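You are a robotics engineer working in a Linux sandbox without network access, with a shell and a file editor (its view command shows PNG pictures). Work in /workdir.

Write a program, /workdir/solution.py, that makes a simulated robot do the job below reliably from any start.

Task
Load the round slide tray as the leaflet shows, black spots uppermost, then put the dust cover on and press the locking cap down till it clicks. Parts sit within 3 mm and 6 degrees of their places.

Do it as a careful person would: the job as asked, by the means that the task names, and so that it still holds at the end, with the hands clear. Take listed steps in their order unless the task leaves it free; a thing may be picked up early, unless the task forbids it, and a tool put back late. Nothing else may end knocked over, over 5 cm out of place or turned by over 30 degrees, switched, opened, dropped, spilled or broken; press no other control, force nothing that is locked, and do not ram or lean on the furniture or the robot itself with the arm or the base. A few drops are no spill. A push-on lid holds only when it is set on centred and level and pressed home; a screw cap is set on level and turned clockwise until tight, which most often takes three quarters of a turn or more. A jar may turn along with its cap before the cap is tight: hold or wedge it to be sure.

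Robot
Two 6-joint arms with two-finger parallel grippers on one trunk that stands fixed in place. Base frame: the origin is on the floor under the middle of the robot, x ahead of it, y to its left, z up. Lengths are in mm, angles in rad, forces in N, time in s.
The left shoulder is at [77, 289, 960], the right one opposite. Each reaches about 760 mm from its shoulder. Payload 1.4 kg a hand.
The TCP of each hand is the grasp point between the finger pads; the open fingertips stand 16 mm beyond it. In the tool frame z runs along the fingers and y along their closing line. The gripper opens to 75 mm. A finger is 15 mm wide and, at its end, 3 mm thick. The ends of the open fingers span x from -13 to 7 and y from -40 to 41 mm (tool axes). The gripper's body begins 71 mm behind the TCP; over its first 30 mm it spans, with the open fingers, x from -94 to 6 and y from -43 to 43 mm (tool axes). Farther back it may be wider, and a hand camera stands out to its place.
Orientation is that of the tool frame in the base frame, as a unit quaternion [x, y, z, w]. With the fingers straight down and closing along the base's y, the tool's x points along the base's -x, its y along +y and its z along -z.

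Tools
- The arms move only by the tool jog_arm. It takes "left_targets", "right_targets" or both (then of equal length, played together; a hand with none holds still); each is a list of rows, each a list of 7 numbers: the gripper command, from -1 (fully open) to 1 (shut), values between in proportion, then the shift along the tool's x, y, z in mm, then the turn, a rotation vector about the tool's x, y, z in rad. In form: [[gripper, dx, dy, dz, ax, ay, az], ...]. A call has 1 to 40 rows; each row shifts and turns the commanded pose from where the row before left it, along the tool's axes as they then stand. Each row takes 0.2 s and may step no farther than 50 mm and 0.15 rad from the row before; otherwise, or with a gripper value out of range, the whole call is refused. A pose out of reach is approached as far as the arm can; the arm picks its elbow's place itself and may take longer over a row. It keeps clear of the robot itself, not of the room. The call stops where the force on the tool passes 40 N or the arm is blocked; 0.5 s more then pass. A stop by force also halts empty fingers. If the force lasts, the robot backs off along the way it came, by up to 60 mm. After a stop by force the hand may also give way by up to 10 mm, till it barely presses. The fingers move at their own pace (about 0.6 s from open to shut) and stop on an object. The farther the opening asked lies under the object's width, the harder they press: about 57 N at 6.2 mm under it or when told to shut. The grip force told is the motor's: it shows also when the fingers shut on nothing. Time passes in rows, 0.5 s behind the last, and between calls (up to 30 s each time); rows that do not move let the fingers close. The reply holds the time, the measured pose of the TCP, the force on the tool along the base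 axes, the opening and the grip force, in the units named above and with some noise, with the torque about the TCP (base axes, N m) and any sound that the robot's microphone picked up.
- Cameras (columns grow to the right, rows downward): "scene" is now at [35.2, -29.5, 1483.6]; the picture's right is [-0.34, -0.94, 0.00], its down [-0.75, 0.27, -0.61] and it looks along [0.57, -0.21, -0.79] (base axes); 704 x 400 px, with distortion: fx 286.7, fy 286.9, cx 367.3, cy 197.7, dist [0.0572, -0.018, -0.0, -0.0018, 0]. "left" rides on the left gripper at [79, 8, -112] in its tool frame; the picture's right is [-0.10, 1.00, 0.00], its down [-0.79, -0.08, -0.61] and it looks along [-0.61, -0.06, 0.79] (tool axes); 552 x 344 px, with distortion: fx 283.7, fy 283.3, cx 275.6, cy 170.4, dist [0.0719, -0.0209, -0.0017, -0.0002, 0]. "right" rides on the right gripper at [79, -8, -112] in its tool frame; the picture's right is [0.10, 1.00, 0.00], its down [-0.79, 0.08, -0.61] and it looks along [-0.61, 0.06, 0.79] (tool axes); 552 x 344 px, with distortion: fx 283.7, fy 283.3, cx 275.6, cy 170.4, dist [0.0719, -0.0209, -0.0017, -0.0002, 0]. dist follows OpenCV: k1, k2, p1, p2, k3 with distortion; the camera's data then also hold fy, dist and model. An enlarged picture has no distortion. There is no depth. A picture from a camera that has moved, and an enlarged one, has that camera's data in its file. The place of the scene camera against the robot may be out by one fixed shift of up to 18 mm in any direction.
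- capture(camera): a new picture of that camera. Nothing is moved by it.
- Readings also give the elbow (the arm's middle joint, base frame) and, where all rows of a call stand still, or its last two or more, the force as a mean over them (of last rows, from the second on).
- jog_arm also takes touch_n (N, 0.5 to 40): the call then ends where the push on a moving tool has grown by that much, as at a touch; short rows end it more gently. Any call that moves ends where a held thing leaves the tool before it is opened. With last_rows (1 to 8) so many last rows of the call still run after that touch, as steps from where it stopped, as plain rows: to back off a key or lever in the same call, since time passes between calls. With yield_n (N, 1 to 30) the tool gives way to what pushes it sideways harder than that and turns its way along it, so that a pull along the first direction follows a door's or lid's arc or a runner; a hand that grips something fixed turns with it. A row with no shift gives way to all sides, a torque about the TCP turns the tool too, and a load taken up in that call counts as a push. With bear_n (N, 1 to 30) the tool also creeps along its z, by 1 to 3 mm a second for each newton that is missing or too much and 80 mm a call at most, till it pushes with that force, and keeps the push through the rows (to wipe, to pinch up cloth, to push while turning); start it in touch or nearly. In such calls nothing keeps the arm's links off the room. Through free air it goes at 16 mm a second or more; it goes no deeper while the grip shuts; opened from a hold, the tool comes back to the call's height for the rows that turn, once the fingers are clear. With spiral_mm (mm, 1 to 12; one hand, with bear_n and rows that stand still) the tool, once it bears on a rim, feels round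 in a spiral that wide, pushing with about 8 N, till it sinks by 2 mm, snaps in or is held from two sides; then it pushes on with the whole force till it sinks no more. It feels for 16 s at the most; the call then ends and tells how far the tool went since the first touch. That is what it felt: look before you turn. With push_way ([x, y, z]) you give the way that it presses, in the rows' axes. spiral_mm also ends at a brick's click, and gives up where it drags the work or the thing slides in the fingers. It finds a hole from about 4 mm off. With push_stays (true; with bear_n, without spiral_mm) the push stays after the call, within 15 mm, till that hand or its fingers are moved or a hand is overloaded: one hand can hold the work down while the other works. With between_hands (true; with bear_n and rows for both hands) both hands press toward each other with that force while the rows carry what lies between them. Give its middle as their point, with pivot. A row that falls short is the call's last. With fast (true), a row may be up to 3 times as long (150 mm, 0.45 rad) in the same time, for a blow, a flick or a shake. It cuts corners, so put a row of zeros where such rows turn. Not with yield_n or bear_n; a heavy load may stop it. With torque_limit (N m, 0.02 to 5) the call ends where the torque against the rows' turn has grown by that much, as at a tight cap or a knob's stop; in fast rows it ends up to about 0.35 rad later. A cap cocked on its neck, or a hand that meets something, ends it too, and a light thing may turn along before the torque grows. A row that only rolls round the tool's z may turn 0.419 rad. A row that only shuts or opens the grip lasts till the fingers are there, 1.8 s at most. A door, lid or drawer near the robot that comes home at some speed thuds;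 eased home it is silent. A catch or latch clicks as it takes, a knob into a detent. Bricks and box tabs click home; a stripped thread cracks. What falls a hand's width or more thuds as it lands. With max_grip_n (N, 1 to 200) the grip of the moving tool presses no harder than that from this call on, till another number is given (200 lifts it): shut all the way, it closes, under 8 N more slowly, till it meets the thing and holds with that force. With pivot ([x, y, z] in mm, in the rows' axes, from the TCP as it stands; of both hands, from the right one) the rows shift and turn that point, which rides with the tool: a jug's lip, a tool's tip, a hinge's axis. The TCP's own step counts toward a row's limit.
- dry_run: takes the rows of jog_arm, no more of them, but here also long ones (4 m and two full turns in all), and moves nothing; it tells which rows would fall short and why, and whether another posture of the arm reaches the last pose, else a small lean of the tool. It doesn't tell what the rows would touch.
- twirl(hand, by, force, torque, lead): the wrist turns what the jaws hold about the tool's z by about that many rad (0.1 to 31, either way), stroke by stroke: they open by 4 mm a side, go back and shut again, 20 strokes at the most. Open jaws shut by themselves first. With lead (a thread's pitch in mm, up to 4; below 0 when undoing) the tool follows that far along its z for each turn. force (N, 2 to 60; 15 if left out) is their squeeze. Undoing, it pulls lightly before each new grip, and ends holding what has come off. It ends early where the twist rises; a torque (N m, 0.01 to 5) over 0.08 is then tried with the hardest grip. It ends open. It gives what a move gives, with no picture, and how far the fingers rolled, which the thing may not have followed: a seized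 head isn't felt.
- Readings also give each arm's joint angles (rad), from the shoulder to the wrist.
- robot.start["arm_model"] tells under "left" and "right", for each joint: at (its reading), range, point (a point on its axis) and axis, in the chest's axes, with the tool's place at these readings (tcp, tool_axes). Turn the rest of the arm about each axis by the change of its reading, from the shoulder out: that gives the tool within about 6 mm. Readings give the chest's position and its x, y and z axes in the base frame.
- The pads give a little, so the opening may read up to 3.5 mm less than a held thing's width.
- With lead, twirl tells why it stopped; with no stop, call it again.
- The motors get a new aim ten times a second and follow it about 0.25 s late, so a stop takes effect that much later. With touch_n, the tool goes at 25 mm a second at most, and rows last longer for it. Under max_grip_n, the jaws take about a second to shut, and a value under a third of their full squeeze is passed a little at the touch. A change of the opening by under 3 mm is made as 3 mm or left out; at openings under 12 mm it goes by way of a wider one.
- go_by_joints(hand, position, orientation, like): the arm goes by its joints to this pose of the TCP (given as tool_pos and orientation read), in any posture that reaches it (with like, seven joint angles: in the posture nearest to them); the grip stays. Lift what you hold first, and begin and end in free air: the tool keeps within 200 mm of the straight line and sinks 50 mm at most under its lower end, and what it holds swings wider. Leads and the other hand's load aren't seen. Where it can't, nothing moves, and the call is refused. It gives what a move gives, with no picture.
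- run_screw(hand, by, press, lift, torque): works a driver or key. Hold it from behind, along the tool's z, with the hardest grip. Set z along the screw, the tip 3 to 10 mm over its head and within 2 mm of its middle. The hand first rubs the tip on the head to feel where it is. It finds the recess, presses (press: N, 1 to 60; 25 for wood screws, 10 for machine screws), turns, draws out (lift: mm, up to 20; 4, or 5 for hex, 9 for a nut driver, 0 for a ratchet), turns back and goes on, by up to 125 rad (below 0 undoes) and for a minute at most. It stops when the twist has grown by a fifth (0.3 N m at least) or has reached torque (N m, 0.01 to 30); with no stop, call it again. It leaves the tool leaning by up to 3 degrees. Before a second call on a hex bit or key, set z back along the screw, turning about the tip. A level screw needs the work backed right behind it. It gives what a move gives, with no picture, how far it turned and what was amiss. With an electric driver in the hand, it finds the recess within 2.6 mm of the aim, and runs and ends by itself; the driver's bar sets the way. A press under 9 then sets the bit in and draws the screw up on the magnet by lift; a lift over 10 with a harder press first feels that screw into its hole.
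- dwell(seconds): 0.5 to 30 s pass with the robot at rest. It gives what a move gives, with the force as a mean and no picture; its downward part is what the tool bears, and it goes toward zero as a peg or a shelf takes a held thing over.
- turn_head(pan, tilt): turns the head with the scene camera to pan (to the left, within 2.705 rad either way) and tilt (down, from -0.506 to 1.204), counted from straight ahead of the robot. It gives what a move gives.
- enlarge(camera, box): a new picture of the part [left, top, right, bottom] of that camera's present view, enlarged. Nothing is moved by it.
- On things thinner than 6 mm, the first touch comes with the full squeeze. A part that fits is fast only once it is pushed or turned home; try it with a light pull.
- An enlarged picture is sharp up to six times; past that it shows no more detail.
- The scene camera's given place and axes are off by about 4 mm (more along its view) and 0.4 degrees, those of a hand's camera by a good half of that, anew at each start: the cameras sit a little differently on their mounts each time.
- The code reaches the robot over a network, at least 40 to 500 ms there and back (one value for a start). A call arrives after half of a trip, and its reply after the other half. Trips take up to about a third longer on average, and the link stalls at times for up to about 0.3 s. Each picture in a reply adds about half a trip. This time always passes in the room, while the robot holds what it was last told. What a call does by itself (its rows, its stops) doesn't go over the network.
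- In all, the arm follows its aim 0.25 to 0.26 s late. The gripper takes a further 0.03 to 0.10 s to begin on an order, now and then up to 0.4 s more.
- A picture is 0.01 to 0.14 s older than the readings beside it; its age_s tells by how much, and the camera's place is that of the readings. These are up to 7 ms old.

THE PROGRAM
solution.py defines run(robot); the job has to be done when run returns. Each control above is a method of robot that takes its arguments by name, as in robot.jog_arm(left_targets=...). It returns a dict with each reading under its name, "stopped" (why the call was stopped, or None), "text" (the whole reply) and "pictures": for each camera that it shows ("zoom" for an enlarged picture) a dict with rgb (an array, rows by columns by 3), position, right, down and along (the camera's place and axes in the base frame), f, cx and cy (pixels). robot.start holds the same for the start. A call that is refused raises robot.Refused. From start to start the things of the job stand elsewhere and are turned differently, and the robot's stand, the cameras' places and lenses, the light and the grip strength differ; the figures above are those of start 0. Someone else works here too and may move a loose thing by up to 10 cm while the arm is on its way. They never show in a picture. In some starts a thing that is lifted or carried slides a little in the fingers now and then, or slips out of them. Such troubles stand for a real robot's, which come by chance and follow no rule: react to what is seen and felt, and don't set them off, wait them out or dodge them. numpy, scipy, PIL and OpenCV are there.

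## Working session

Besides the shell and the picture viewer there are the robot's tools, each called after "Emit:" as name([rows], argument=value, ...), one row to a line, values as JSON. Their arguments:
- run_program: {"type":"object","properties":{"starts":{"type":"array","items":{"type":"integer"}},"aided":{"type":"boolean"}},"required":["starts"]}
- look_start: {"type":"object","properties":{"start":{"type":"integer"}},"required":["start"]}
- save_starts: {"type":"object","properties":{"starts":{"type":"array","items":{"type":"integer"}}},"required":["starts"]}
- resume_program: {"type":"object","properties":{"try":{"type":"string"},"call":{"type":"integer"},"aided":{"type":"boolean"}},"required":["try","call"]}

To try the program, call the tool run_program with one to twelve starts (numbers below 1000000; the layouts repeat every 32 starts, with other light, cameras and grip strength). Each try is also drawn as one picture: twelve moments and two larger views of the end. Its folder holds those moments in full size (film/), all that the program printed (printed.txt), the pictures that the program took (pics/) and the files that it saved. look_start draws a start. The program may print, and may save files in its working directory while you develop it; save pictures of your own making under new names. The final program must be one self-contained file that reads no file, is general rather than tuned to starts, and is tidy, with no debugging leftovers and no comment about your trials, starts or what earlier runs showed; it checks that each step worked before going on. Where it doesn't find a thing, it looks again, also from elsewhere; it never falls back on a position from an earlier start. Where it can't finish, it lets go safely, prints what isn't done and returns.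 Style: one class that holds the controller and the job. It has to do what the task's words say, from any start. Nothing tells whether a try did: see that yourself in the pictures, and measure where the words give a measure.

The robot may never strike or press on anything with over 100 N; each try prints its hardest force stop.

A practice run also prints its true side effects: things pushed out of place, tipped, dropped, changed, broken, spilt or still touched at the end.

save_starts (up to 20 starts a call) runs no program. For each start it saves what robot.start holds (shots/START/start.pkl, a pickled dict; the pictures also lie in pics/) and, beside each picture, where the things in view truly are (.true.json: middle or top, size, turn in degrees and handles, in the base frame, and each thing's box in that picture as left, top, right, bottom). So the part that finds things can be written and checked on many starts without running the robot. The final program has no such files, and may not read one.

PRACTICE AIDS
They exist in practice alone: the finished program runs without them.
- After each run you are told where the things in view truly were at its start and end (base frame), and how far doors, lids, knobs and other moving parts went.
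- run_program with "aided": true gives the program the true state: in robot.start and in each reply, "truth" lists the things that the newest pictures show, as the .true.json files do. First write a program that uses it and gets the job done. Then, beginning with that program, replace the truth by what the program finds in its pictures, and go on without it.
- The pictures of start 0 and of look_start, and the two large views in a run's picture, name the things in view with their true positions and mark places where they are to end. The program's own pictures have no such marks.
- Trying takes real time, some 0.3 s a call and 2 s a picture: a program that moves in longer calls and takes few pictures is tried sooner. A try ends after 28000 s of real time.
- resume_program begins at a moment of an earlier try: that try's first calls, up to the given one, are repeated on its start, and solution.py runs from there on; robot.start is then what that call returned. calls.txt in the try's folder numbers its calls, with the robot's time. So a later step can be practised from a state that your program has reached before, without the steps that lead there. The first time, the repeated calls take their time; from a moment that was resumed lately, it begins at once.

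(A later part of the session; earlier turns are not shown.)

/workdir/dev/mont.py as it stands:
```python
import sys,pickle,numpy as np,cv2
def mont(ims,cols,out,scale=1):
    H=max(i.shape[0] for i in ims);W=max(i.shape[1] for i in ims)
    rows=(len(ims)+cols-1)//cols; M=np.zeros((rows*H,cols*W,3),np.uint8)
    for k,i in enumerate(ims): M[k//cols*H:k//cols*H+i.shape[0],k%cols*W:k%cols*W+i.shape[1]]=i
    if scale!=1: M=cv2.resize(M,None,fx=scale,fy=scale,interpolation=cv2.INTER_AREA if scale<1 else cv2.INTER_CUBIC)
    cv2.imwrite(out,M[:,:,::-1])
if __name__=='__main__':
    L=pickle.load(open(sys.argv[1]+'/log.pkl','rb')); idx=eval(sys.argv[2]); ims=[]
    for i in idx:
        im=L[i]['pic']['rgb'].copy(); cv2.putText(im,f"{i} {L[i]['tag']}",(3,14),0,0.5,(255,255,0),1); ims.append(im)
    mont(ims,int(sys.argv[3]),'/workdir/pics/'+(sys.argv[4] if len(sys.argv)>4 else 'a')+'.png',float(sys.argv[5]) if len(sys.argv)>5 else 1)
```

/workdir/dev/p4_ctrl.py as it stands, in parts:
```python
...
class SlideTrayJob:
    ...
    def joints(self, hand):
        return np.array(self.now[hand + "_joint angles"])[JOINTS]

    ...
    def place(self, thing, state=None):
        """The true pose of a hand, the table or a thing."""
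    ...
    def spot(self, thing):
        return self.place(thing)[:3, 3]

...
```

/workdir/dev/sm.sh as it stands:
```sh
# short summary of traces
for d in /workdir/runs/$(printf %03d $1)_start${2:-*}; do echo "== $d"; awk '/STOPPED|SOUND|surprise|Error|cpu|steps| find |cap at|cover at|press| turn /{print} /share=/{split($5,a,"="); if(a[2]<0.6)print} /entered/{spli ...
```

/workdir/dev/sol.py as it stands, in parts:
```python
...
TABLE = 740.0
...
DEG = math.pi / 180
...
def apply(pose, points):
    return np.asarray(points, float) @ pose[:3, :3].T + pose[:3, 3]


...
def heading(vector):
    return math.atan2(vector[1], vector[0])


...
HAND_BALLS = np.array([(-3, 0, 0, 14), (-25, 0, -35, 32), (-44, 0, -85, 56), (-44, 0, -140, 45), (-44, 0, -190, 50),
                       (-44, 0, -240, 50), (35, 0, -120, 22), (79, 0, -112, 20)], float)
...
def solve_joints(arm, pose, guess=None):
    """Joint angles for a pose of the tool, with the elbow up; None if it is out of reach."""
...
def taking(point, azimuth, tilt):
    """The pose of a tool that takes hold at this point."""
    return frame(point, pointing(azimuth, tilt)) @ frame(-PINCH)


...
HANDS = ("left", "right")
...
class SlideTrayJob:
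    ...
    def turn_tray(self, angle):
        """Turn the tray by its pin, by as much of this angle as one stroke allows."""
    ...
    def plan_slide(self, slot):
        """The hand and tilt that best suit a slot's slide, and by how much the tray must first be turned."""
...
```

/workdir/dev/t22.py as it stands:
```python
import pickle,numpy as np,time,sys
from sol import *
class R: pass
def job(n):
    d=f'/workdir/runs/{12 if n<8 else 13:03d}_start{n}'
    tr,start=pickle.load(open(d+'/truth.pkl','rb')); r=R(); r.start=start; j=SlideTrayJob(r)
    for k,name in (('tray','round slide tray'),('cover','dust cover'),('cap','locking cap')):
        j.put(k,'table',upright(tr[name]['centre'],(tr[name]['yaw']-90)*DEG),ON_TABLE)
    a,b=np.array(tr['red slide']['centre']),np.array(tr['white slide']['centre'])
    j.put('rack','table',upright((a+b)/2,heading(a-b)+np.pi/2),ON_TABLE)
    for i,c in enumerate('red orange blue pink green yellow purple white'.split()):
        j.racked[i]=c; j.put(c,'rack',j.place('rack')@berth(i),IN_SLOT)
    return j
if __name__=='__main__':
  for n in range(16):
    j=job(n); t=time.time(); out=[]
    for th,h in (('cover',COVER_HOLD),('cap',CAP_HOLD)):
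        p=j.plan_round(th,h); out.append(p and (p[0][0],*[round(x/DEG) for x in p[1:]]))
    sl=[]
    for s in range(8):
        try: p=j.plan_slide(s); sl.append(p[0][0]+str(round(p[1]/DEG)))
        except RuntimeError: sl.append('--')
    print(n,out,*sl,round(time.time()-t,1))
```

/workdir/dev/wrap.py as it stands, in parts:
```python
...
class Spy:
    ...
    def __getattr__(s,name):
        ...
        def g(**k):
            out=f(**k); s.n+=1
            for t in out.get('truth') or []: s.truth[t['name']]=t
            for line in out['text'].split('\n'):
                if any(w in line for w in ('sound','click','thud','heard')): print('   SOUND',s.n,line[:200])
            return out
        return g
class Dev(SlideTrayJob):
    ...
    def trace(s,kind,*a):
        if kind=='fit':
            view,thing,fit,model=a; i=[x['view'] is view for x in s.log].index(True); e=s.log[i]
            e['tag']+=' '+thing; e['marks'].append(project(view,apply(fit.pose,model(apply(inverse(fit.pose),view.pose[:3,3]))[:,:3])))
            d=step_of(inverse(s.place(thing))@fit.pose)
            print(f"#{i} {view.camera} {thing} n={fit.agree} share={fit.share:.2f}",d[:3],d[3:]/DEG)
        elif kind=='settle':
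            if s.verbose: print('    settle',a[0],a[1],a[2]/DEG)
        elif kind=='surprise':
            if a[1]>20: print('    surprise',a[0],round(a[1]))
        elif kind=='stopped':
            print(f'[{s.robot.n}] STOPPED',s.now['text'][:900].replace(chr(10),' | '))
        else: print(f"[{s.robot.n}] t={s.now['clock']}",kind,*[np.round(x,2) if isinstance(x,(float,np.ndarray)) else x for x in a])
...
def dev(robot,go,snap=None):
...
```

```bash
cd /workdir/runs; sed -n '/MARK cover/,$p' 024_start3/trace.txt | cut -c1-200 | head -70; echo ======; sed -n '/MARK cover/,$p' 024_start4/trace.txt | cut -c1-200 | head -40; echo =====; sed -n '/MARK slot0/,$p' 024_start11/trace.txt | cut -c1-160 | grep -v settle | head -70
```

```text
[300] t=481.6 MARK cover
[302] t=492.8 plan right 15.0 0.0 0.0
#70 right tray n=98 share=0.85 [-0.6  0.5 -0.4] [-0.1  0.1  0. ]
#71 right cover n=58 share=1.00 [-2.6 -5.1 -0.2] [-0.4  0.  -0. ]
#72 right cover n=55 share=1.00 [-0.2 -1.1  0.2] [-0.4  0.1 -0. ]
    settle 22 [ 0.6 -3.1 -1.5] [-0.1 -0.1 -0.1]
    settle 8 [ 2.4 -0.4 -1. ] [-0.2 -0.4 -0.1]
    settle 0 [-0.9 -0.3  0.2] [-0.   0.1  0.2]
[313] t=507.8 gripped 39.9
[314] STOPPED clock: 509.4 | left_tool_pos: [221.0, 487.0, 1072.4] | left_orientation: [-0.444, 0.851, 0.095, 0.264] | left_wrist_force: [0.5, 0.2, -0.4] | left_moment: [-0.01, 0.0, 0.02] | left_width
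[314] t=509.4 lifted 0.0
#73 right tray n=133 share=0.85 [-0.1  0.2 -0.2] [-0. -0. -0.]
#73 right cover n=0 share=0.00 [0. 0. 0.] [0. 0. 0.]
    settle 12 [-0.8  0.6 -1.9] [-0.2  0.3 -0.2]
    settle 0 [ 0.2  0.2 -0.1] [0.1 0.  0.1]
#74 left tray n=120 share=0.86 [ 0.4 -1.   1.6] [-0.  -0.2 -0.1]
#74 left cover n=7 share=0.08 [-2.2 -0.5  1. ] [-1.   1.4 -0. ]
#75 right tray n=114 share=0.82 [-0.   0.1 -0.2] [-0.   0.   0.1]
#75 right cover n=7 share=0.13 [-2.2 -1.3 -2.4] [-1.4  2.2  0. ]
    settle 5 [-0.   0.6 -1.5] [0.  0.1 0.1]
    settle 0 [0.3 0.6 0.6] [-0.1  0.  -0. ]
[324] t=525.6 entered [ 0.9 -0.1  8.1]
    settle 0 [ -0.9   0.2 -24.7] [-0.1  0.3 -0. ]
    settle 0 [ -0.9   0.  -24.4] [-0.1  0.6 -0. ]
    settle 0 [ -1.2   0.4 -23.9] [-0.1  0.6 -0. ]
    settle 0 [ -1.1   0.6 -23.4] [-0.   0.4 -0.2]
[328] t=529.8 down [ 1.  -0.9 63.4]
#76 right tray n=121 share=0.86 [ 0.4 -0.2  0.2] [-0.  -0.   0.1]
#76 right cover n=6 share=0.11 [ 0.4  0.5 11.6] [ 0.6 -0.7  0. ]
#77 left tray n=121 share=0.85 [0.2 0.2 0.3] [ 0.  -0.1 -0.1]
#77 left cover n=12 share=0.13 [-1.   0.2  0.1] [-0.4 -0.6 -0. ]
[332] t=533.3 cover at [ 0. -0. 42.]
[332] t=533.3 MARK cap
[334] t=543.4 plan right 15.0 0.0 0.0
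#78 right tray n=102 share=0.83 [-0.5  0.3 -0.2] [-0.   0.1  0.2]
#79 right cap n=40 share=1.00 [ 1.2  0.7 -0.9] [ 0.  -0.  -0.8]
#80 right cap n=40 share=1.00 [ 0.6  0.9 -1.3] [-0.   0.   0.5]
    settle 22 [-0.5  1.5 -0.7] [-0.1  0.3 -0. ]
    settle 8 [1.9 1.5 0.5] [-0.2 -0.4 -0. ]
    settle 0 [1.  0.6 0. ] [-0.2 -0.5 -0. ]
[345] t=558.2 gripped 24.7
[346] t=560.3 lifted 24.7
#81 right tray n=117 share=0.84 [ 0.1  0.1 -0.2] [-0.   0.   0.1]
#81 right cap n=34 share=0.85 [ 0.8  1.  -1.4] [-0.2  0.7 -0. ]
    settle 12 [-0.2  2.5 -1. ] [-0.2 -0.  -0.3]
    settle 0 [ 0.   0.3 -1.3] [-0.   0.1 -0.2]
#82 left tray n=111 share=0.90 [ 0.1 -0.6  0.9] [-0.   0.  -0.1]
#82 left cap n=0 share=0.00 [ 0.  -0.8  1.5] [0. 0. 0.]
#83 right tray n=92 share=0.84 [-0.3  0.4  0. ] [-0.   0.   0.1]
#83 right cap n=32 share=0.80 [ 0.5  0.5 -1. ] [ 0.3  1.  -0. ]
    settle 5 [ 0.6  0.7 -0.8] [ 0.   0.2 -0.2]
    settle 0 [-0.3  0.3  0.7] [0.1 0.2 0.2]
[356] t=575.4 entered [-0.   0.1  1.1]
[357] t=576.6 press 12 [-1.8, -1.1, 5.4] None [ 0.3  0.8 74.2]
   SOUND 358 heard: snap
[358] t=577.9 press 24 [-1.6, -1.2, 10.8] snap [ 0.1  0.1 72.2]
#84 right tray n=117 share=0.75 [0.5 0.3 0.5] [0.  0.  0.2]
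#84 right cover n=16 share=0.26 [ -2.   -0.8 -33.1] [-0.8  2.8 -0. ]
[362] t=582.4 cap at [ 0. -0. 76.]
left off [ 0.6  0.   0.2  2.8  2.1 -4.6] gain% [-0.2  0.3 -0.2 -0.1 -0.3 -0.2] foot [-0.3 -6.5  0.6] mount [-0.4  0.7 -1.2] [ 0.  -0.1 -0. ]
right off [-0.   0.1  0.6  2.2  0.3 -2.8] gain% [ 0.   0.  -0.   0.3  0.6 -0.3] foot [ 0.9 -1.4 -0.3] mount [ 2.2 -1.  -1.7] [-0.2 -0.  -0.1]
scene [ 1.3  4.3 -0.2] table [-0.2]
cpu 23.491081562 clock 592.2 calls 364 pics 85
======
[293] t=554.7 MARK cover
[295] t=567.2 plan right 15.0 0.0 0.0
#68 right tray n=90 share=0.83 [-0.6  0.4 -0.3] [0.  0.1 0. ]
#69 right cover n=58 share=1.00 [ 0.2 -4.2 -0.2] [-0.3  0.  -0. ]
#70 right cover n=57 share=1.00 [-0.  -0.3 -0.1] [-0.3  0.1 -0. ]
    settle 22 [ 0.2 -1.2 -1.6] [ 0.1 -0.1  0.1]
    settle 8 [ 0.4 -0.8 -0.4] [ 0.1 -0.1  0.1]
    settle 0 [ 0.  -0.3 -0.2] [ 0.1 -0.2  0.1]
[306] t=586.1 gripped 0.0
Traceback (most recent call last):
  File "/workdir/dev/wrap.py", line 61, in dev
    go(j)
    ~~^^^
  File "solution.py", line 6, in go
    j.fit_cover(); j.lock_cap()
    ~~~~~~~~~~~^^
  File "/workdir/dev/wrap.py", line 51, in fit_cover
    s.mark('cover'); return super().fit_cover()
                            ~~~~~~~~~~~~~~~~~^^
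  File "/workdir/dev/sol.py", line 1305, in fit_cover
    assert self.pick_round(hand, "cover", COVER_HOLD, 2 * KNOB_R, first, tilt)
           ~~~~~~~~~~~~~~~^^^^^^^^^^^^^^^^^^^^^^^^^^^^^^^^^^^^^^^^^^^^^^^^^^^^
AssertionError
left off [ 0.8  0.  -0.   2.   1.9 -2.7] gain% [-0.6  1.2 -0.4 -0.2 -0.2 -0.1] foot [ 0.3  1.5 -0.1] mount [-1.4 -0.8 -1.1] [-0.   0.1 -0. ]
right off [ 0.6  0.1 -0.2 -2.   1.9 -0.7] gain% [ 0.1  0.2 -0.1 -0.1 -0.1 -0.1] foot [-18.4   3.8   1. ] mount [ 0.7 -2.2 -3.6] [-0.1 -0.2 -0.2]
scene [ 3.4 -4.5 -0.6] table [-0.9]
cpu 20.301227707 clock 589.8 calls 311 pics 74
=====
[28] t=52.3 MARK slot0
[28] t=52.3 plan blue left 40.0 155.82
[28] t=52.3 turn right 97.4 35.0
#14 right tray n=220 share=0.89 [ 0.6 -1.2  0.6] [-0. -0.  0.]
[34] t=63.4 pin 11.5
[39] t=72.1 rise [ -8.6 -10.2 -21.5]
[41] t=74.9 rise [27.6  6.5 40.6]
#15 right tray n=226 share=0.96 [-10.8  42.2  -1.9] [ 0.2  0.2 -0.9]
[45] t=80.2 plan blue left 40.0 61.38
[45] t=80.2 turn right 61.38 35.0
#16 right tray n=219 share=0.89 [-1.1 -0.9 -0. ] [ 0.   0.  -0.4]
[51] t=91.2 pin 11.5
[53] t=96.6 rise [-2.1 -6.1  0.1]
[55] t=99.5 rise [-3.  -5.9 -0.6]
#17 right tray n=268 share=0.81 [-1.9 -1.4 -0.1] [ 0.  -0.  -8.4]
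[59] t=104.8 plan blue left 40.0 0.0
#18 left rack n=78 share=0.51 [-29.3 -48.7  -2.6] [-0.2  0.3  0.2]
[63] t=116.5 find rack
#20 scene rack n=228 share=0.98 [ 1.2 -0.9 -0.2] [ 0.2  0.  -1.2]
[67] t=122.9 plan blue left 40.0 0.0
#21 left rack n=47 share=0.38 [-49.3 -50.   -3.1] [-0.2  0.4  0.8]
[70] t=129.8 find rack
#23 scene rack n=227 share=0.98 [ 2.  -1.  -0.1] [ 0.1 -0.  -1.2]
[74] t=136.2 plan blue left 40.0 0.0
#24 left rack n=49 share=0.41 [-48.5 -49.   -3.2] [-0.3  0.3  0.8]
[77] t=143.1 find rack
#26 scene rack n=226 share=0.97 [ 1.  -1.  -0.1] [ 0.1  0.  -1.2]
[81] t=149.4 plan blue left 40.0 0.0
#27 left rack n=53 share=0.31 [-18.9 -48.2  -3.1] [-0.2  0.4  1.7]
[84] t=156.3 find rack
#29 scene rack n=227 share=0.98 [ 1.1 -0.9 -0.2] [ 0.2 -0.  -1.1]
[88] t=162.7 plan blue left 40.0 0.0
#30 left rack n=55 share=0.42 [-44.8 -49.5  -3. ] [-0.2  0.3  0.6]
[91] t=169.7 find rack
#32 scene rack n=227 share=0.98 [ 1. -1. -0.] [ 0.1 -0.  -1.1]
[95] t=176.0 plan blue left 40.0 0.0
#33 left rack n=52 share=0.41 [-46.2 -48.4  -2.9] [-0.2  0.2  0.6]
[98] t=183.0 find rack
#35 scene rack n=228 share=0.98 [ 1.2 -0.9 -0.2] [ 0.2  0.  -1.1]
Traceback (most recent call last):
  File "/workdir/dev/wrap.py", line 61, in dev
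    go(j)
    ~~^^^
  File "solution.py", line 5, in go
    for slot in range(8): j.load(slot)
                          ~~~~~~^^^^^^
  File "/workdir/dev/wrap.py", line 49, in load
    s.mark(f'slot{slot}'); return super().load(slot)
                                  ~~~~~~~~~~~~^^^^^^
  File "/workdir/dev/sol.py", line 1242, in load
    raise RuntimeError(f"the {colour} slide could not be loaded")
RuntimeError: the blue slide could not be loaded
left off [ 0.1  0.2  0.1  1.6 -1.1  2.2] gain% [ 0.1 -0.2 -0.2  0.1  0.6  0.5] foot [-23.7 -16.5   0. ] mount [-1.7  0.6  1.5] [0.  0.2 0.2]
right off [ 0.6 -0.1 -0.5 -2.9  0.1  2. ] gain% [ 0.4  0.  -0.3  0.6  0.2  0.3] foot [10.3  0.3 -0.2] mount [ 1.1 -0.2 -0.5] [-0.1  0.  -0. ]
scene [ 3.8 11.8  1. ] table [0.1]
cpu 15.713675465000001 clock 189.3 calls 105 pics 39
```

```bash
cd /workdir/runs; grep STOPPED 024_start3/trace.txt | cut -c1-1000; echo; sed -n '1,50p' 024_start11/trace.txt | cut -c1-160; grep -n "" 024_start11/calls.txt | sed -n 30,44p | cut -c1-200
```

```text
[314] STOPPED clock: 509.4 | left_tool_pos: [221.0, 487.0, 1072.4] | left_orientation: [-0.444, 0.851, 0.095, 0.264] | left_wrist_force: [0.5, 0.2, -0.4] | left_moment: [-0.01, 0.0, 0.02] | left_width: 12.9 | left_gripper_force: 0.1 | left_joint angles: [-0.901, -0.387, 0.0, 1.817, 1.143, 1.532, 0.075] | left_elbow: [9.8, 237.1, 1204.0] | right_tool_pos: [446.2, -393.0, 847.1] | right_orientation: [0.141, 0.978, -0.012, 0.15] | right_wrist_force: [-1.3, -0.6, -3.2] | right_moment: [-0.04, -0.06, -0.02] | right_width: 0.0 | right_gripper_force: 38.8 | right_joint angles: [-0.243, 0.468, 0.0, 1.778, 0.593, 1.566, 0.045] | right_elbow: [195.0, -333.0, 1196.1] | right joints allow a turn about the tool's z of: [2.094, -2.094] | chest position: [0.1, 0.1, 960.2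] | chest axes: [[1.0, 0.0, 0.0], [0.0, 1.0, 0.0], [0.0, 0.0, 1.0]] | head pan, tilt: [-0.002, 0.998] | stopped in row 6 (right hand): the held thing left the tool; the commanded pose is now

[0] t=0.0 find tray
#1 scene tray n=357 share=0.89 [ 0.6 -1.1 -0.1] [-0.  -0.1  0.9]
[5] t=8.5 find rack
#3 scene rack n=226 share=0.97 [ 3.8  1.3 -0.8] [ 0.1 -0.  -0.6]
[8] t=10.2 find cover
#5 scene cover n=87 share=0.93 [1.3 4.9 0.5] [ 0.   0.2 -0.9]
[11] t=12.5 find cap
#7 scene cap n=39 share=0.97 [-0.1 -1.4 -0.2] [ 0. -0.  0.]
#8 left tray n=227 share=0.85 [44.  24.8 10.2] [-0.1 -2.6 -2.5]
#9 left tray n=256 share=0.84 [ 2.6 -7.2  2.3] [-0.8 -1.  -0.3]
    surprise 0 21
#10 left tray n=243 share=0.88 [ 3.   9.8 -8.1] [ 1.4  1.9 -0.3]
    surprise 0 36
    surprise 0.3 26
    surprise 1 26
    surprise 3 25
    surprise 0 25
#11 right tray n=297 share=0.84 [29.7 16.5 -7.4] [-1.6  2.9  1.6]
    surprise 0 42
    surprise 0.3 26
#12 right tray n=285 share=0.82 [ 2.9 -1.8  0.7] [ 0.   0.1 -0.3]
#13 right tray n=266 share=0.87 [-1.6 -4.2  0. ] [-0.1  0.5  0.1]
[28] t=52.3 MARK slot0
[28] t=52.3 plan blue left 40.0 155.82
[28] t=52.3 turn right 97.4 35.0
#14 right tray n=220 share=0.89 [ 0.6 -1.2  0.6] [-0. -0.  0.]
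    settle 25 [ 1.8 -1.1 -4.1] [-0.1  0.3 -0.2]
    settle 0 [0.4 1.5 1.3] [-0.3 -0.2 -0.2]
[34] t=63.4 pin 11.5
    settle 0 [ 2.3  0.3 10.6] [-1.7 -2.4  1.5]
    settle 0 [-1.7 -4.3 -4.9] [ 1.2  0.4 -0.5]
    settle 0 [5.4 5.6 3.5] [-1.1 -1.7  0.8]
    settle 0 [5.1 5.6 3.7] [-1.1 -1.6  0.9]
[39] t=72.1 rise [ -8.6 -10.2 -21.5]
[41] t=74.9 rise [27.6  6.5 40.6]
#15 right tray n=226 share=0.96 [-10.8  42.2  -1.9] [ 0.2  0.2 -0.9]
[45] t=80.2 plan blue left 40.0 61.38
[45] t=80.2 turn right 61.38 35.0
#16 right tray n=219 share=0.89 [-1.1 -0.9 -0. ] [ 0.   0.  -0.4]
    settle 25 [ 0.9  0.5 -3.4] [-0.9 -0.1 -1.3]
    settle 0 [ 0.6 -1.  -1.7] [-0.6  0.1 -0.5]
[51] t=91.2 pin 11.5
    settle 0 [-1.7 -1.1  1. ] [-1.1 -1.2  0.1]
[53] t=96.6 rise [-2.1 -6.1  0.1]
[55] t=99.5 rise [-3.  -5.9 -0.6]
#17 right tray n=268 share=0.81 [-1.9 -1.4 -0.1] [ 0.  -0.  -8.4]
[59] t=104.8 plan blue left 40.0 0.0
#18 left rack n=78 share=0.51 [-29.3 -48.7  -2.6] [-0.2  0.3  0.2]
[63] t=116.5 find rack
#20 scene rack n=228 share=0.98 [ 1.2 -0.9 -0.2] [ 0.2  0.  -1.2]
30:30 58.7 s jog_arm
31:31 58.9 s capture
32:32 60.8 s jog_arm
33:33 62.2 s jog_arm
34:34 63.4 s jog_arm
35:35 64.7 s jog_arm
36:36 65.8 s jog_arm
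37:37 66.8 s jog_arm
38:38 67.9 s jog_arm
39:39 72.1 s jog_arm
40:40 73.5 s jog_arm
41:41 74.9 s jog_arm
42:42 75.9 s jog_arm
43:43 78.1 s jog_arm
44:44 80.2 s jog_arm
```

```bash
cd /workdir/dev; cat show.py; for r in 7 9 10 14 15; do sh sm.sh 24 $r 150; done
```

```text
import sys,pickle,glob,numpy as np,cv2
from mont import mont
def load(n):
    n,_,k=str(n).partition('_'); return pickle.load(open(glob.glob(f'/workdir/runs/{int(n):03d}_start'+(k or '*'))[0]+'/log.pkl','rb'))
def pic(e,i,sc=1,crop=None,marks=True):
    v=e['view']; im=v.rgb; o=np.zeros(2)
    if crop: im=im[crop[1]:crop[3],crop[0]:crop[2]]; o=np.array(crop[:2])
    im=cv2.resize(im,None,fx=sc,fy=sc,interpolation=cv2.INTER_CUBIC)
    for m,c in zip(e['marks'] if marks else [],[(0,255,0),(0,255,255),(255,0,255),(255,255,0)]*9):
        for u in m: cv2.circle(im,tuple(int(x) for x in np.clip((u-o+.5)*sc-.5,-99,9999)*16),14,c,-1,cv2.LINE_AA,4)
    cv2.putText(im,f"{i}{e['tag']}",(3,im.shape[0]-6),0,0.5,(255,255,0),1); return im
if __name__=='__main__':
    a=sys.argv; L=load(a[1]); sc=float(a[4]) if len(a)>4 else 1; crop=eval(a[5]) if len(a)>5 else None
    mont([pic(L[i],i%len(L),sc,crop,len(a)<7) for i in eval(a[2])],int(a[3]),'/workdir/pics/a.png')
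== /workdir/runs/024_start7
[77] t=130.7 turn right 97.4 15.0
[116] t=193.7 turn right -47.92 15.0
[186] t=302.3 turn right 97.4 15.0
[253] t=411.0 turn right 97.4 15.0
[321] t=523.9 cover at [ 0.3  0.3 42. ]
[346] t=568.7 press 12 [0.1, 0.8, 6.9] None [ 0.4 -0.1 74.7]
   SOUND 347 heard: snap
[347] t=570.1 press 24 [0.2, 0.2, 12.1] snap [ 0.2 -1.  72.8]
[351] t=574.6 cap at [ 0.  -0.1 74.6]
cpu 25.788832078 clock 584.8 calls 353 pics 85
== /workdir/runs/024_start9
[49] t=104.8 entered [ 0.6 -0.9 10.4]
#27 left red n=18 share=0.58 [ 0.1  0.2 -0.6] [-0.1  0.2 -0. ]
[108] t=213.8 turn right 75.93 15.0
#35 left white n=19 share=0.59 [-1.2  0.  -0.6] [-0.   2.1  0.1]
[167] t=339.9 entered [ 1.4 -0.3 11.1]
[176] t=351.8 turn right 55.99 15.0
[216] t=436.4 entered [ 1.5 -0.1 11.6]
[254] t=504.1 turn right 69.39 15.0
[289] t=582.6 entered [0.8 0.  9.5]
#71 right cover n=27 share=0.50 [-0.3 -0.1 -0.8] [-0.2  0.7  0. ]
#73 right cover n=32 share=0.59 [-0.1  0.1  0.3] [-0.2 -0.  -0. ]
[331] t=662.4 cover at [ 0.6  0.1 41.9]
[357] t=720.0 press 12 [5.2, 1.3, 6.4] None [ 0.   0.5 75.8]
   SOUND 358 heard: snap
[358] t=721.8 press 24 [5.4, 1.6, 9.2] snap [-0.2  0.4 74.2]
[362] t=727.7 cap at [ 0.1  0.1 74.3]
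cpu 27.536663571000002 clock 739.6 calls 364 pics 83
== /workdir/runs/024_start10
#1 scene tray n=134 share=0.33 [ 0.7 -0.3 -0.7] [-0.1 -0.1 -1.1]
[28] t=51.4 turn right 97.4 15.0
[42] t=74.7 turn right 81.12 15.0
[100] t=172.5 entered [ 9.2 -0.4 13.8]
[136] t=223.3 turn right 90.79 15.0
[233] t=377.5 turn right 89.71 15.0
[270] t=443.8 entered [ 0.9 -0.3  6.1]
[330] t=538.6 cover at [-0.2  0.3 42.1]
   SOUND 355 heard: snap
[355] t=583.2 press 12 [-1.2, -0.1, 7.7] snap [-0.5 -0.2 74.8]
[359] t=587.5 cap at [ 0.   0.1 74.7]
cpu 25.927312842 clock 597.6 calls 361 pics 85
== /workdir/runs/024_start14
[28] t=54.0 turn right 97.4 15.0
[96] t=163.9 turn right 88.87 15.0
[187] t=322.6 entered [0.  1.2 6.5]
[193] t=328.0 turn right 91.41 15.0
#71 right cover n=31 share=0.58 [ 0.  -0.5  0. ] [-0.5  0.2  0. ]
#73 right tray n=72 share=0.52 [ 0.2  0.4 -0.1] [-0.   0.1 -0.3]
#74 right tray n=86 share=0.57 [-0.1  0.3 -0.2] [ 0.1 -0.  -0.1]
[315] t=539.4 cover at [ 0.1  0.1 42.2]
#79 right tray n=70 share=0.51 [-1.1  0.2 -0.1] [ 0.1 -0.  -0.3]
#80 left cap n=8 share=0.50 [ 0.  -0.6  1.2] [ 0.1 -0.   0. ]
   SOUND 341 heard: snap
[341] t=588.6 press 12 [2.4, 0.6, 6.5] snap [ 0.5 -0.1 74.1]
#82 right tray n=80 share=0.53 [0.3 0.2 0. ] [ 0.1 -0.   0.1]
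[345] t=593.1 cap at [-0.1  0.2 74.7]
cpu 24.557446332999998 clock 603.7 calls 347 pics 83
== /workdir/runs/024_start15
    surprise 0 23
    surprise 0.3 21
    surprise 1 21
    surprise 3 21
    surprise 0 21
    raise RuntimeError(f"no arm can take the {colour} slide to the tray")
RuntimeError: no arm can take the white slide to the tray
cpu 8.354268272 clock 166.1 calls 105 pics 35
```

```bash
cd /workdir/dev; python3 - <<'E'
s=open('wrap.py').read()
s=s.replace("""                if any(w in line for w in ('sound','click','thud','heard')): print('   SOUND',s.n,line[:200])
""","""                if not line.startswith(('clock','left_','right_','chest','head pan','left joints','right joints')) and name not in('capture','enlarge') and line.strip(): print('   TEXT',s.n,line[:400])
""")
s=s.replace("""print(f'[{s.robot.n}] STOPPED',s.now['text'][:900].replace(chr(10),' | '))""","""print(f'[{s.robot.n}] STOPPED',s.now['stopped'])""")
open('wrap.py','w').write(s)
E
sed -i 's/SOUND/TEXT/' sm.sh
cat > ../solution.py <<'E'
import sys; sys.path.insert(0,'/workdir/dev')
from wrap import *
def go(j):
    jog=j.jog
    def jog2(hand,poses,**k):
        r=jog(hand,poses,**k); print('      aim',j.aim[hand][:3,3],'read',j.read[hand][:3,3],'joints',np.round(j.joints(hand),2).tolist(),'lead',j.lead[hand][:3],j.now[hand+'_wrist_force'],j.now[hand+'_width']); return r
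    j.jog=jog2
    hand,tilt,angle=j.plan_slide(0); j.turn_tray(angle)
def run(robot): dev(robot,go,'/workdir/runs/024_start11/snap_28_slot0.pkl')
E
```

```text
(no output)
```

Emit:
resume_program(try="runs/024_start11", call=28)

```text
start 11: the program crashed; ended at 81 s after 20 calls; force stops 0; side effects: none; picture: runs/025_start11/film.png
truly, at the start (base frame, mm): round slide tray middle [547.0, -133.0, 784.0], turned 90.0 degrees; blue slide middle [571.0, 175.0, 771.0], turned -91.0 degrees; yellow slide middle [573.0, 283.0, 771.0], turned -91.0 degrees; red slide middle [570.0, 103.0, 771.0], turned -91.0 degrees; white slide middle [575.0, 355.0, 771.0], turned -91.0 degrees; green slide middle [573.0, 247.0, 771.0], turned -91.0 degrees; orange slide middle [571.0, 139.0, 771.0], turned -91.0 degrees; purple slide middle [574.0, 319.0, 771.0], turned -91.0 degrees; pink slide middle [572.0, 211.0, 771.0], turned -91.0 degrees; dust cover middle [532.0, -352.0, 757.0], turned -90.0 degrees; locking cap middle [396.0, -307.0, 750.0], turned -176.0 degrees; black divider middle [445.0, 630.0, 756.0], turned -90.0 degrees; front cover middle [535.0, 630.0, 756.0], turned -90.0 degrees; yellow ticket pad middle [448.0, 800.0, 758.0], turned -90.0 degrees; ribbed board middle [535.0, 715.0, 747.0], turned -90.0 degrees
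truly, at the end (base frame, mm): round slide tray middle [586.0, -98.0, 784.0], turned -176.0 degrees; blue slide middle [571.0, 175.0, 771.0], turned -91.0 degrees; yellow slide middle [573.0, 283.0, 771.0], turned -91.0 degrees; red slide middle [570.0, 103.0, 771.0], turned -91.0 degrees; white slide middle [575.0, 355.0, 771.0], turned -91.0 degrees; green slide middle [573.0, 247.0, 771.0], turned -91.0 degrees; orange slide middle [571.0, 139.0, 771.0], turned -91.0 degrees; purple slide middle [574.0, 319.0, 771.0], turned -91.0 degrees; pink slide middle [572.0, 211.0, 771.0], turned -91.0 degrees; dust cover middle [532.0, -352.0, 757.0], turned -90.0 degrees; locking cap middle [396.0, -307.0, 750.0], turned -176.0 degrees; type leaflet middle [786.0, -325.0, 873.0], turned 90.0 degrees; slide leaflet middle [804.0, 115.0, 873.0], turned -88.0 degrees; black divider middle [445.0, 630.0, 756.0], turned -90.0 degrees; slide sorter middle [572.0, 229.0, 751.0], turned -91.0 degrees
Traceback (most recent call last):
  File "solution.py", line 9, in run
    def run(robot): dev(robot,go,'/workdir/runs/024_start11/snap_28_slot0.pkl')
                    ~~~^^^^^^^^^^^^^^^^^^^^^^^^^^^^^^^^^^^^^^^^^^^^^^^^^^^^^^^^
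  File "/workdir/dev/wrap.py", line 66, in dev
    j.cal(); print('cpu',time.process_time()-t0,'clock',j.now['clock'],'calls',j.robot.n,'pics',len(j.log)); j.save(); sys.stdout=out
                                                                                                             ~~~~~~^^
  File "/workdir/dev/wrap.py", line 43, in save
    pickle.dump(s.log,open('log.pkl','wb'))
    ~~~~~~~~~~~^^^^^^^^^^^^^^^^^^^^^^^^^^^^
AttributeError: Can't get local object 'go.<locals>.jog2'
```

```bash
cd /workdir/runs; cat 025_start11/trace.txt | cut -c1-330
```

```text
[28] t=52.3 turn right 97.4 35.0
      aim [ 203.1 -466.5 1063.4] read [ 201.9 -467.1 1061.7] joints [-0.86, -0.39, 1.83, 1.25, 1.58, -0.02] lead [0. 0. 0.] [-0.1, 0.0, -0.1] 40.0
      aim [540.  -69.8 885.2] read [541.4 -71.1 888.7] joints [0.54, 0.96, 0.81, 1.07, 2.07, 0.87] lead [0. 0. 0.] [0.0, -0.7, 0.1] 40.0
#0 right tray n=214 share=0.88 [ 0.3 -1.1  0.5] [ 0. -0. -0.]
      aim [567.6 -83.7 840.4] read [566.8 -82.4 844.5] joints [0.5, 1.06, 0.79, 0.97, 2.06, 0.83] lead [0. 0. 0.] [-1.6, -1.0, 0.2] 40.0
    settle 25 [ 1.1 -0.9 -4.2] [ 0.   0.3 -0.2]
      aim [580.8 -90.9 816.8] read [579.6 -90.1 818.7] joints [0.47, 1.14, 0.75, 0.93, 2.05, 0.81] lead [ 0.5 -1.  -3.1] [-3.1, -0.5, 0.0] 40.0
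    settle 0 [0.3 0.4 1.2] [-0.3  0.2 -0. ]
      aim [580.8 -90.9 816.8] read [581.1 -89.7 819.2] joints [0.47, 1.14, 0.74, 0.93, 2.05, 0.79] lead [ 0.5 -1.  -3.1] [-2.6, 1.0, 0.7] 11.5
[34] t=63.1 pin 11.5
      aim [587.3 -88.3 836.8] read [577.5 -89.4 813.5] joints [0.47, 1.26, 0.52, 1.09, 2.04, 0.8] lead [ 7.   1.6 11.9] [-4.0, -2.9, -4.0] 11.5
    settle 0 [ 2.8  1.  12.4] [-2.  -2.5  1.4]
      aim [588.7 -89.3 842.6] read [588.3 -84.9 834.8] joints [0.47, 1.12, 0.73, 0.92, 2.04, 0.8] lead [ 8.4  0.6 17.7] [-10.3, -4.9, -6.0] 11.5
    settle 0 [ -5.2  -8.2 -10.7] [ 2.   1.2 -1.3]
      aim [582.8 -92.7 836.7] read [573.5 -92.7 822.6] joints [0.47, 1.13, 0.73, 0.98, 2.04, 0.8] lead [ 2.5 -2.8 11.8] [-2.2, -1.5, -2.2] 11.5
    settle 0 [4.5 5.6 2.7] [-0.9 -1.4  0.9]
      aim [587.5 -90.6 838.6] read [574.  -92.9 822.7] joints [0.47, 1.14, 0.73, 0.98, 2.04, 0.8] lead [ 7.2 -0.7 13.7] [-0.6, -0.6, -2.2] 11.5
    settle 0 [4.  5.5 2.6] [-0.9 -1.4  1. ]
      aim [596.7 -93.5 840.5] read [ 574.7 -106.8  792. ] joints [0.26, 1.35, 0.42, 1.18, 1.06, -0.87] lead [11.6  1.6 15.6] [11.3, 2.7, -7.4] 11.5
[39] t=71.8 rise [-11.8 -12.4 -29.1]
      aim [596.7 -93.6 831.5] read [ 596.9 -100.1  821.2] joints [0.26, 1.26, 0.49, 1.07, 1.06, -0.87] lead [11.6  1.6 15.6] [9.4, 1.8, 0.8] 11.5
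      aim [585.6 -96.2 816.8] read [602.5 -97.3 836.1] joints [0.27, 1.12, 0.74, 0.88, 1.08, -0.88] lead [ 0.5 -1.  -3.1] [-6.3, -4.0, 0.4] 11.5
[41] t=74.6 rise [16.7 -2.7 17.7]
      aim [585.6 -96.2 816.8] read [586.7 -96.2 824.8] joints [0.28, 1.11, 0.77, 0.91, 1.09, -0.88] lead [ 0.5 -1.  -3.1] [-9.8, -2.8, -0.8] 39.6
      aim [ 574.8 -129.3  870.4] read [ 574.  -129.1  865. ] joints [0.23, 0.99, 0.85, 1.0, 1.07, -0.94] lead [ 0.5 -1.  -3.1] [0.4, -0.4, -0.6] 39.6
      aim [ 579.6 -159.9  862.2] read [ 582.6 -157.8  869.6] joints [0.2, 1.05, 0.7, 1.12, 1.15, -0.92] lead [0. 0. 0.] [2.3, 0.3, 1.7] 39.6
#1 right tray n=252 share=0.82 [-6.7 19.8 -0.9] [ 0.1  0.1 -0.7]
left off [ 0.2  0.2  0.1  1.6 -1.2  2.1] gain% [ 0.1 -0.2 -0.2  0.1  0.6  0.5] foot [-22.7 -16.5   0.1] mount [-1.7  0.6  1.6] [0.  0.2 0.2]
right off [ 0.2 -0.  -0.4 -2.9  0.2  2.2] gain% [ 0.2 -0.1  0.   0.4  0.3  0.5] foot [ 2.7  0.4 -0.3] mount [ 1.6 -0.3 -0.6] [-0.1  0.  -0. ]
scene [ 4.5 11.7  0.8] table [0.2]
cpu 1.1602865260000002 clock 79.5 calls 48 pics 5
```

```bash
cd /workdir/dev; cat > t23.py <<'E'
from t22 import *
import matplotlib
E
python3 - <<'E'
import sys; sys.path.insert(0,'/workdir/dev')
from t22 import *
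np.set_printoptions(precision=0,suppress=True)
for n in range(16):
    j=job(n); out=f'{n:2d}'
    for th in ('tray','red','white','cover','cap'):
        p=j.spot(th); R=[np.linalg.norm((p-j.arms[h].points[0])[:2]) for h in HANDS]
        out+=f' {th}({p[0]:.0f},{p[1]:.0f}) L{R[0]:.0f} R{R[1]:.0f} |'
    print(out,'x',round(heading(j.place('rack')[:3,0])/DEG))
print(j.arms['left'].points, np.round(j.arms['left'].limits,2).tolist())
E
rm t23.py; sed -n '/plan yellow/,/seated yellow/p' ../runs/024_start10/trace.txt | cut -c1-150
```

```text
 0 tray(635,-96) L698 R610 | red(465,-55) L539 R473 | white(339,163) L311 R541 | cover(799,-282) L941 R739 | cap(533,-191) L682 R485 | x 30
 1 tray(574,-101) L652 R551 | red(398,-66) L498 R411 | white(296,164) L272 R521 | cover(757,-277) L905 R697 | cap(484,-193) L650 R437 | x 24
 2 tray(512,-29) L559 R527 | red(499,166) L459 R640 | white(585,403) L535 R877 | cover(553,-307) L782 R493 | cap(397,-245) L641 R341 | x -20
 3 tray(466,-107) L575 R450 | red(514,71) L508 R586 | white(508,323) L448 R767 | cover(447,-388) L789 R397 | cap(320,-184) L549 R285 | x 1
 4 tray(496,-119) L605 R472 | red(480,45) L491 R544 | white(573,279) L513 R774 | cover(521,-457) L886 R487 | cap(573,-272) L768 R514 | x -22
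 5 tray(493,-115) L600 R471 | red(499,85) L489 R584 | white(558,330) L499 R803 | cover(495,-363) L793 R439 | cap(633,-343) L861 R575 | x -14
 6 tray(620,-76) L675 R603 | red(499,36) L512 R553 | white(336,229) L285 R597 | cover(795,-302) L950 R735 | cap(538,-207) L697 R487 | x 40
 7 tray(483,-157) L623 R446 | red(520,45) L526 R575 | white(414,274) L355 R674 | cover(459,-449) L849 R426 | cap(304,-270) L620 R246 | x 25
 8 tray(481,-162) L625 R443 | red(547,20) L562 R583 | white(438,247) L382 R665 | cover(483,-491) L897 R464 | cap(630,-49) L668 R623 | x 26
 9 tray(553,-170) L681 R510 | red(487,50) L495 R552 | white(575,286) L515 R780 | cover(525,-546) L965 R526 | cap(419,-319) L716 R360 | x -20
10 tray(441,-117) L565 R423 | red(513,111) L491 R612 | white(481,361) L425 R784 | cover(411,-366) L753 R357 | cap(590,-184) L718 R542 | x 7
11 tray(547,-133) L651 R515 | red(570,103) L547 R650 | white(575,355) L518 R833 | cover(532,-352) L805 R475 | cap(396,-307) L694 R336 | x -1
12 tray(525,-131) L634 R495 | red(621,47) L615 R660 | white(501,269) L442 R720 | cover(492,-486) L897 R470 | cap(439,-326) L732 R380 | x 28
13 tray(378,-191) L585 R336 | red(556,0) L580 R580 | white(489,243) L433 R692 | cover(478,-460) L867 R448 | cap(564,-172) L690 R520 | x 15
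14 tray(471,-101) L574 R457 | red(440,164) L404 R600 | white(562,385) L509 R849 | cover(484,-376) L798 R431 | cap(316,-305) L657 R256 | x -29
15 tray(430,-194) L617 R385 | red(455,28) L479 R513 | white(678,144) L638 R761 | cover(184,-435) L745 R183 | cap(249,-286) L616 R190 | x -63
[[  60.  300.  919.]
 [  78.  310.  960.]
 [  97.  320. 1223.]
 [ 317.  441. 1208.]
 [ 352.  461. 1134.]
 [ 318.  442. 1098.]] [[-2.58, 3.02], [-1.54, 2.06], [0.03, 3.05], [-1.54, 1.54], [0.03, 3.11], [-2.06, 2.06]]
[80] t=136.8 plan yellow left 25.0 0.0
#24 left rack n=188 share=0.93 [ 0.3 -0.2 -2.3] [ 0.9  0.  -0.2]
#24 left yellow n=32 share=0.91 [ 0.3 -0.6  0.4] [ 0.6 -0.2 -0. ]
    settle 22 [ 2.5 -0.8 -1.9] [ 0.1 -0.1  0. ]
    settle 8 [-0.5  0.2 -0.6] [0.  0.1 0. ]
    settle 0 [1.1 0.  0.7] [ 0.2 -0.2  0. ]
[88] t=152.8 pinched 2.1
[89] t=155.2 lifted 2.1
#25 left tray n=266 share=0.90 [-0.4  0.8  1. ] [ 0.2 -0.1 -0.1]
#25 left yellow n=28 share=0.82 [ 0.4 -0.   0.6] [ 0.1 -0.6  0.1]
    settle 12 [-0.5 -0.5 -2.7] [0.3 0.3 0.2]
    settle 0 [ 1.  -0.5  0. ] [ 0.1 -0.2 -0.3]
#26 right tray n=225 share=0.89 [ 0.9 -1.  -0.5] [ 0.  -0.1  0.1]
#26 right yellow n=50 share=0.91 [-0.5  0.6 -0.6] [-0.2  0.3 -0.1]
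#27 left tray n=210 share=0.93 [-0.   0.1  0.5] [ 0.2  0.  -0.1]
#27 left yellow n=24 share=1.00 [-0.  -0.1 -0.1] [ 0.1 -1.6 -0. ]
    settle 5 [2.9 0.2 5.6] [-0.1 -0.5 -0.2]
    settle 0 [ 1.2 -0.3 -0.6] [ 0.  -0.3 -0.2]
    settle 0 [-0.8  0.1 -1.5] [-0.1 -0.1 -0.1]
[100] t=172.5 entered [ 9.2 -0.4 13.8]
    settle 5 [-2.6 -0.2 -5.7] [-0.1  0.7  0.2]
    settle 0 [ 0.8 -0.1  0.8] [ 0.  -0.2  0.2]
[104] t=178.1 entered [-0.1 -0.3  0.7]
    settle 0 [-0.3  0.7 -0.8] [-0.   0.1  0.1]
#28 left tray n=147 share=0.88 [-0.2  0.5  1.3] [ 0.2  0.1 -0.2]
#28 left yellow n=25 share=1.00 [-0.1  0.2 -0.2] [-0.1  0.1 -0.1]
#29 right tray n=235 share=0.90 [ 0.1  0.2 -0. ] [ 0. -0.  0.]
#29 right yellow n=28 share=0.85 [ 0.4  0.2 -0.5] [-0.2 -0.4 -0.2]
[109] t=182.2 seated yellow [ 0.3  0.1 -0.3] [-0.1 -0.1 -0.1]
```

```bash
cd /workdir/dev; cat > t23.py <<'E'
from t22 import *
j=job(0); hand='right'; arm=j.arms[hand]; foot=arm.points[0]*[1,1,0]
for z in (13,28.5,47,75,110,150):
  print('z',z)
  out=''
  for tilt in (0,15,25,35,45,50,55,60,65,70):
    ok=[]
    for R in range(120,800,5):
        p=taking(foot+[R,0,TABLE+z],0,tilt*DEG); q=solve_joints(arm,p)
        if q is not None and min((q-arm.limits[:,0]).min(),(arm.limits[:,1]-q).min())>0.08: ok.append((R,q[2]))
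    ok=np.array(ok)
    balls=apply(p,HAND_BALLS[:,:3])[1:,2]-HAND_BALLS[1:,3]-TABLE
    out+=f' t{tilt}: {ok[0,0]:.0f}..{ok[ok[:,1]>1.0][-1,0]:.0f}/{ok[ok[:,1]>0.55][-1,0]:.0f}/{ok[-1,0]:.0f} c{balls.min():.0f} |' if len(ok) and (ok[:,1]>1).any() else f' t{tilt}: - |'
  print(out)
E
python3 t23.py
```

```text
z 13
 t0: 120..450/480/490 c27 | t15: 140..515/550/555 c32 | t25: 185..560/590/600 c33 | t35: 235..605/635/640 c33 | t45: 275..645/675/680 c24 | t50: 290..660/690/700 c12 | t55: 305..675/705/715 c-1 | t60: 340..690/720/725 c-14 | t65: 395..700/735/740 c-27 | t70: 445..710/740/750 c-39 |
z 28.5
 t0: 120..450/480/485 c42 | t15: 130..515/545/550 c47 | t25: 180..560/590/595 c49 | t35: 230..605/635/640 c49 | t45: 275..645/675/680 c40 | t50: 290..660/690/700 c27 | t55: 310..675/710/715 c14 | t60: 320..690/720/730 c2 | t65: 375..705/735/740 c-11 | t70: 430..715/745/750 c-24 |
z 47
 t0: 120..445/475/485 c61 | t15: 120..510/545/550 c66 | t25: 165..560/590/595 c67 | t35: 220..600/630/640 c67 | t45: 270..640/675/680 c58 | t50: 290..660/690/695 c46 | t55: 310..675/710/715 c33 | t60: 325..690/725/730 c20 | t65: 350..705/735/740 c7 | t70: 410..715/745/755 c-5 |
z 75
 t0: 120..440/470/475 c89 | t15: 120..505/540/545 c94 | t25: 120..550/585/590 c95 | t35: 190..595/630/635 c95 | t45: 255..640/670/675 c86 | t50: 280..660/690/695 c74 | t55: 300..675/705/715 c61 | t60: 320..690/725/730 c48 | t65: 335..705/735/745 c35 | t70: 365..720/750/755 c23 |
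z 110
 t0: 120..430/465/465 c124 | t15: 120..495/530/535 c129 | t25: 120..545/575/580 c130 | t35: 120..590/620/625 c130 | t45: 205..635/665/670 c121 | t50: 250..655/685/690 c109 | t55: 280..670/705/710 c96 | t60: 310..690/720/725 c83 | t65: 330..705/735/740 c70 | t70: 345..720/750/755 c58 |
z 150
 t0: 120..415/440/440 c164 | t15: 120..485/515/520 c169 | t25: 120..530/560/570 c170 | t35: 120..575/610/615 c170 | t45: 135..625/655/660 c161 | t50: 160..645/675/680 c149 | t55: 180..665/695/700 c136 | t60: 265..685/715/720 c123 | t65: 305..700/730/735 c110 | t70: 330..715/745/750 c98 |
```

```bash
cd /workdir/dev; python3 show.py 24_14 "[70,71,72,73,74,75,78,79,80,81,82]" 3 0.9; sed -n '/MARK cover/,$p' ../runs/024_start14/trace.txt | grep "^#" | cut -c1-110
```

```text
#68 right tray n=74 share=0.76 [-1.1  1.  -0.3] [-0.1  0.   0.2]
#69 right cover n=58 share=1.00 [ 1.3 -3.2  0.4] [-0.3 -0.  -0. ]
#70 right cover n=55 share=1.00 [-0.1 -0.4  0.2] [-0.3 -0.   0. ]
#71 right tray n=99 share=0.63 [-1.2  0.  -0.1] [0.1 0.  0. ]
#71 right cover n=31 share=0.58 [ 0.  -0.5  0. ] [-0.5  0.2  0. ]
#72 left tray n=110 share=0.73 [-0.3 -0.5  1.2] [-0.1 -0.3 -0.6]
#72 left cover n=52 share=0.62 [-0.   1.   0.3] [ 0.   0.3 -0. ]
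#73 right tray n=72 share=0.52 [ 0.2  0.4 -0.1] [-0.   0.1 -0.3]
#73 right cover n=34 share=0.64 [-0.1 -0.  -0. ] [-0.1 -0.2 -0. ]
#74 right tray n=86 share=0.57 [-0.1  0.3 -0.2] [ 0.1 -0.  -0.1]
#74 right cover n=56 share=1.00 [-0.1 -0.2  0.5] [-0.3  0.2  0. ]
#75 left tray n=99 share=0.66 [ 0.  -0.1  0.1] [-0.1 -0.1 -0.2]
#75 left cover n=90 share=1.00 [0.4 0.7 0.1] [ 0.2 -0.  -0. ]
#76 right tray n=66 share=0.60 [-0.7  0.7 -0.4] [-0.1  0.  -0.2]
#77 right cap n=37 share=0.93 [ 3.6 -2.  -1. ] [-0.  -0.  -1.8]
#78 right cap n=40 share=1.00 [ 1.2 -0.1 -1.4] [-0.  -0.  -1.4]
#79 right tray n=70 share=0.51 [-1.1  0.2 -0.1] [ 0.1 -0.  -0.3]
#79 right cap n=39 share=0.97 [ 1.9 -0.2 -2.1] [ 0.1  1.  -0. ]
#80 left tray n=97 share=0.69 [-0.  -0.2  0.7] [-0.1 -0.   0.1]
#80 left cap n=8 share=0.50 [ 0.  -0.6  1.2] [ 0.1 -0.   0. ]
#81 right tray n=66 share=0.63 [ 0.1 -0.1 -0.2] [ 0.1 -0.  -0.1]
#81 right cap n=39 share=0.97 [ 1.7  0.1 -1.6] [ 0.2  0.6 -0. ]
#82 right tray n=80 share=0.53 [0.3 0.2 0. ] [ 0.1 -0.   0.1]
#82 right cover n=57 share=1.00 [-0.3 -0.2  0.4] [-0.1 -0.   0. ]
#82 right cap n=40 share=1.00 [ 1.3  0.2 -2.7] [ 0.   0.1 -0. ]
```

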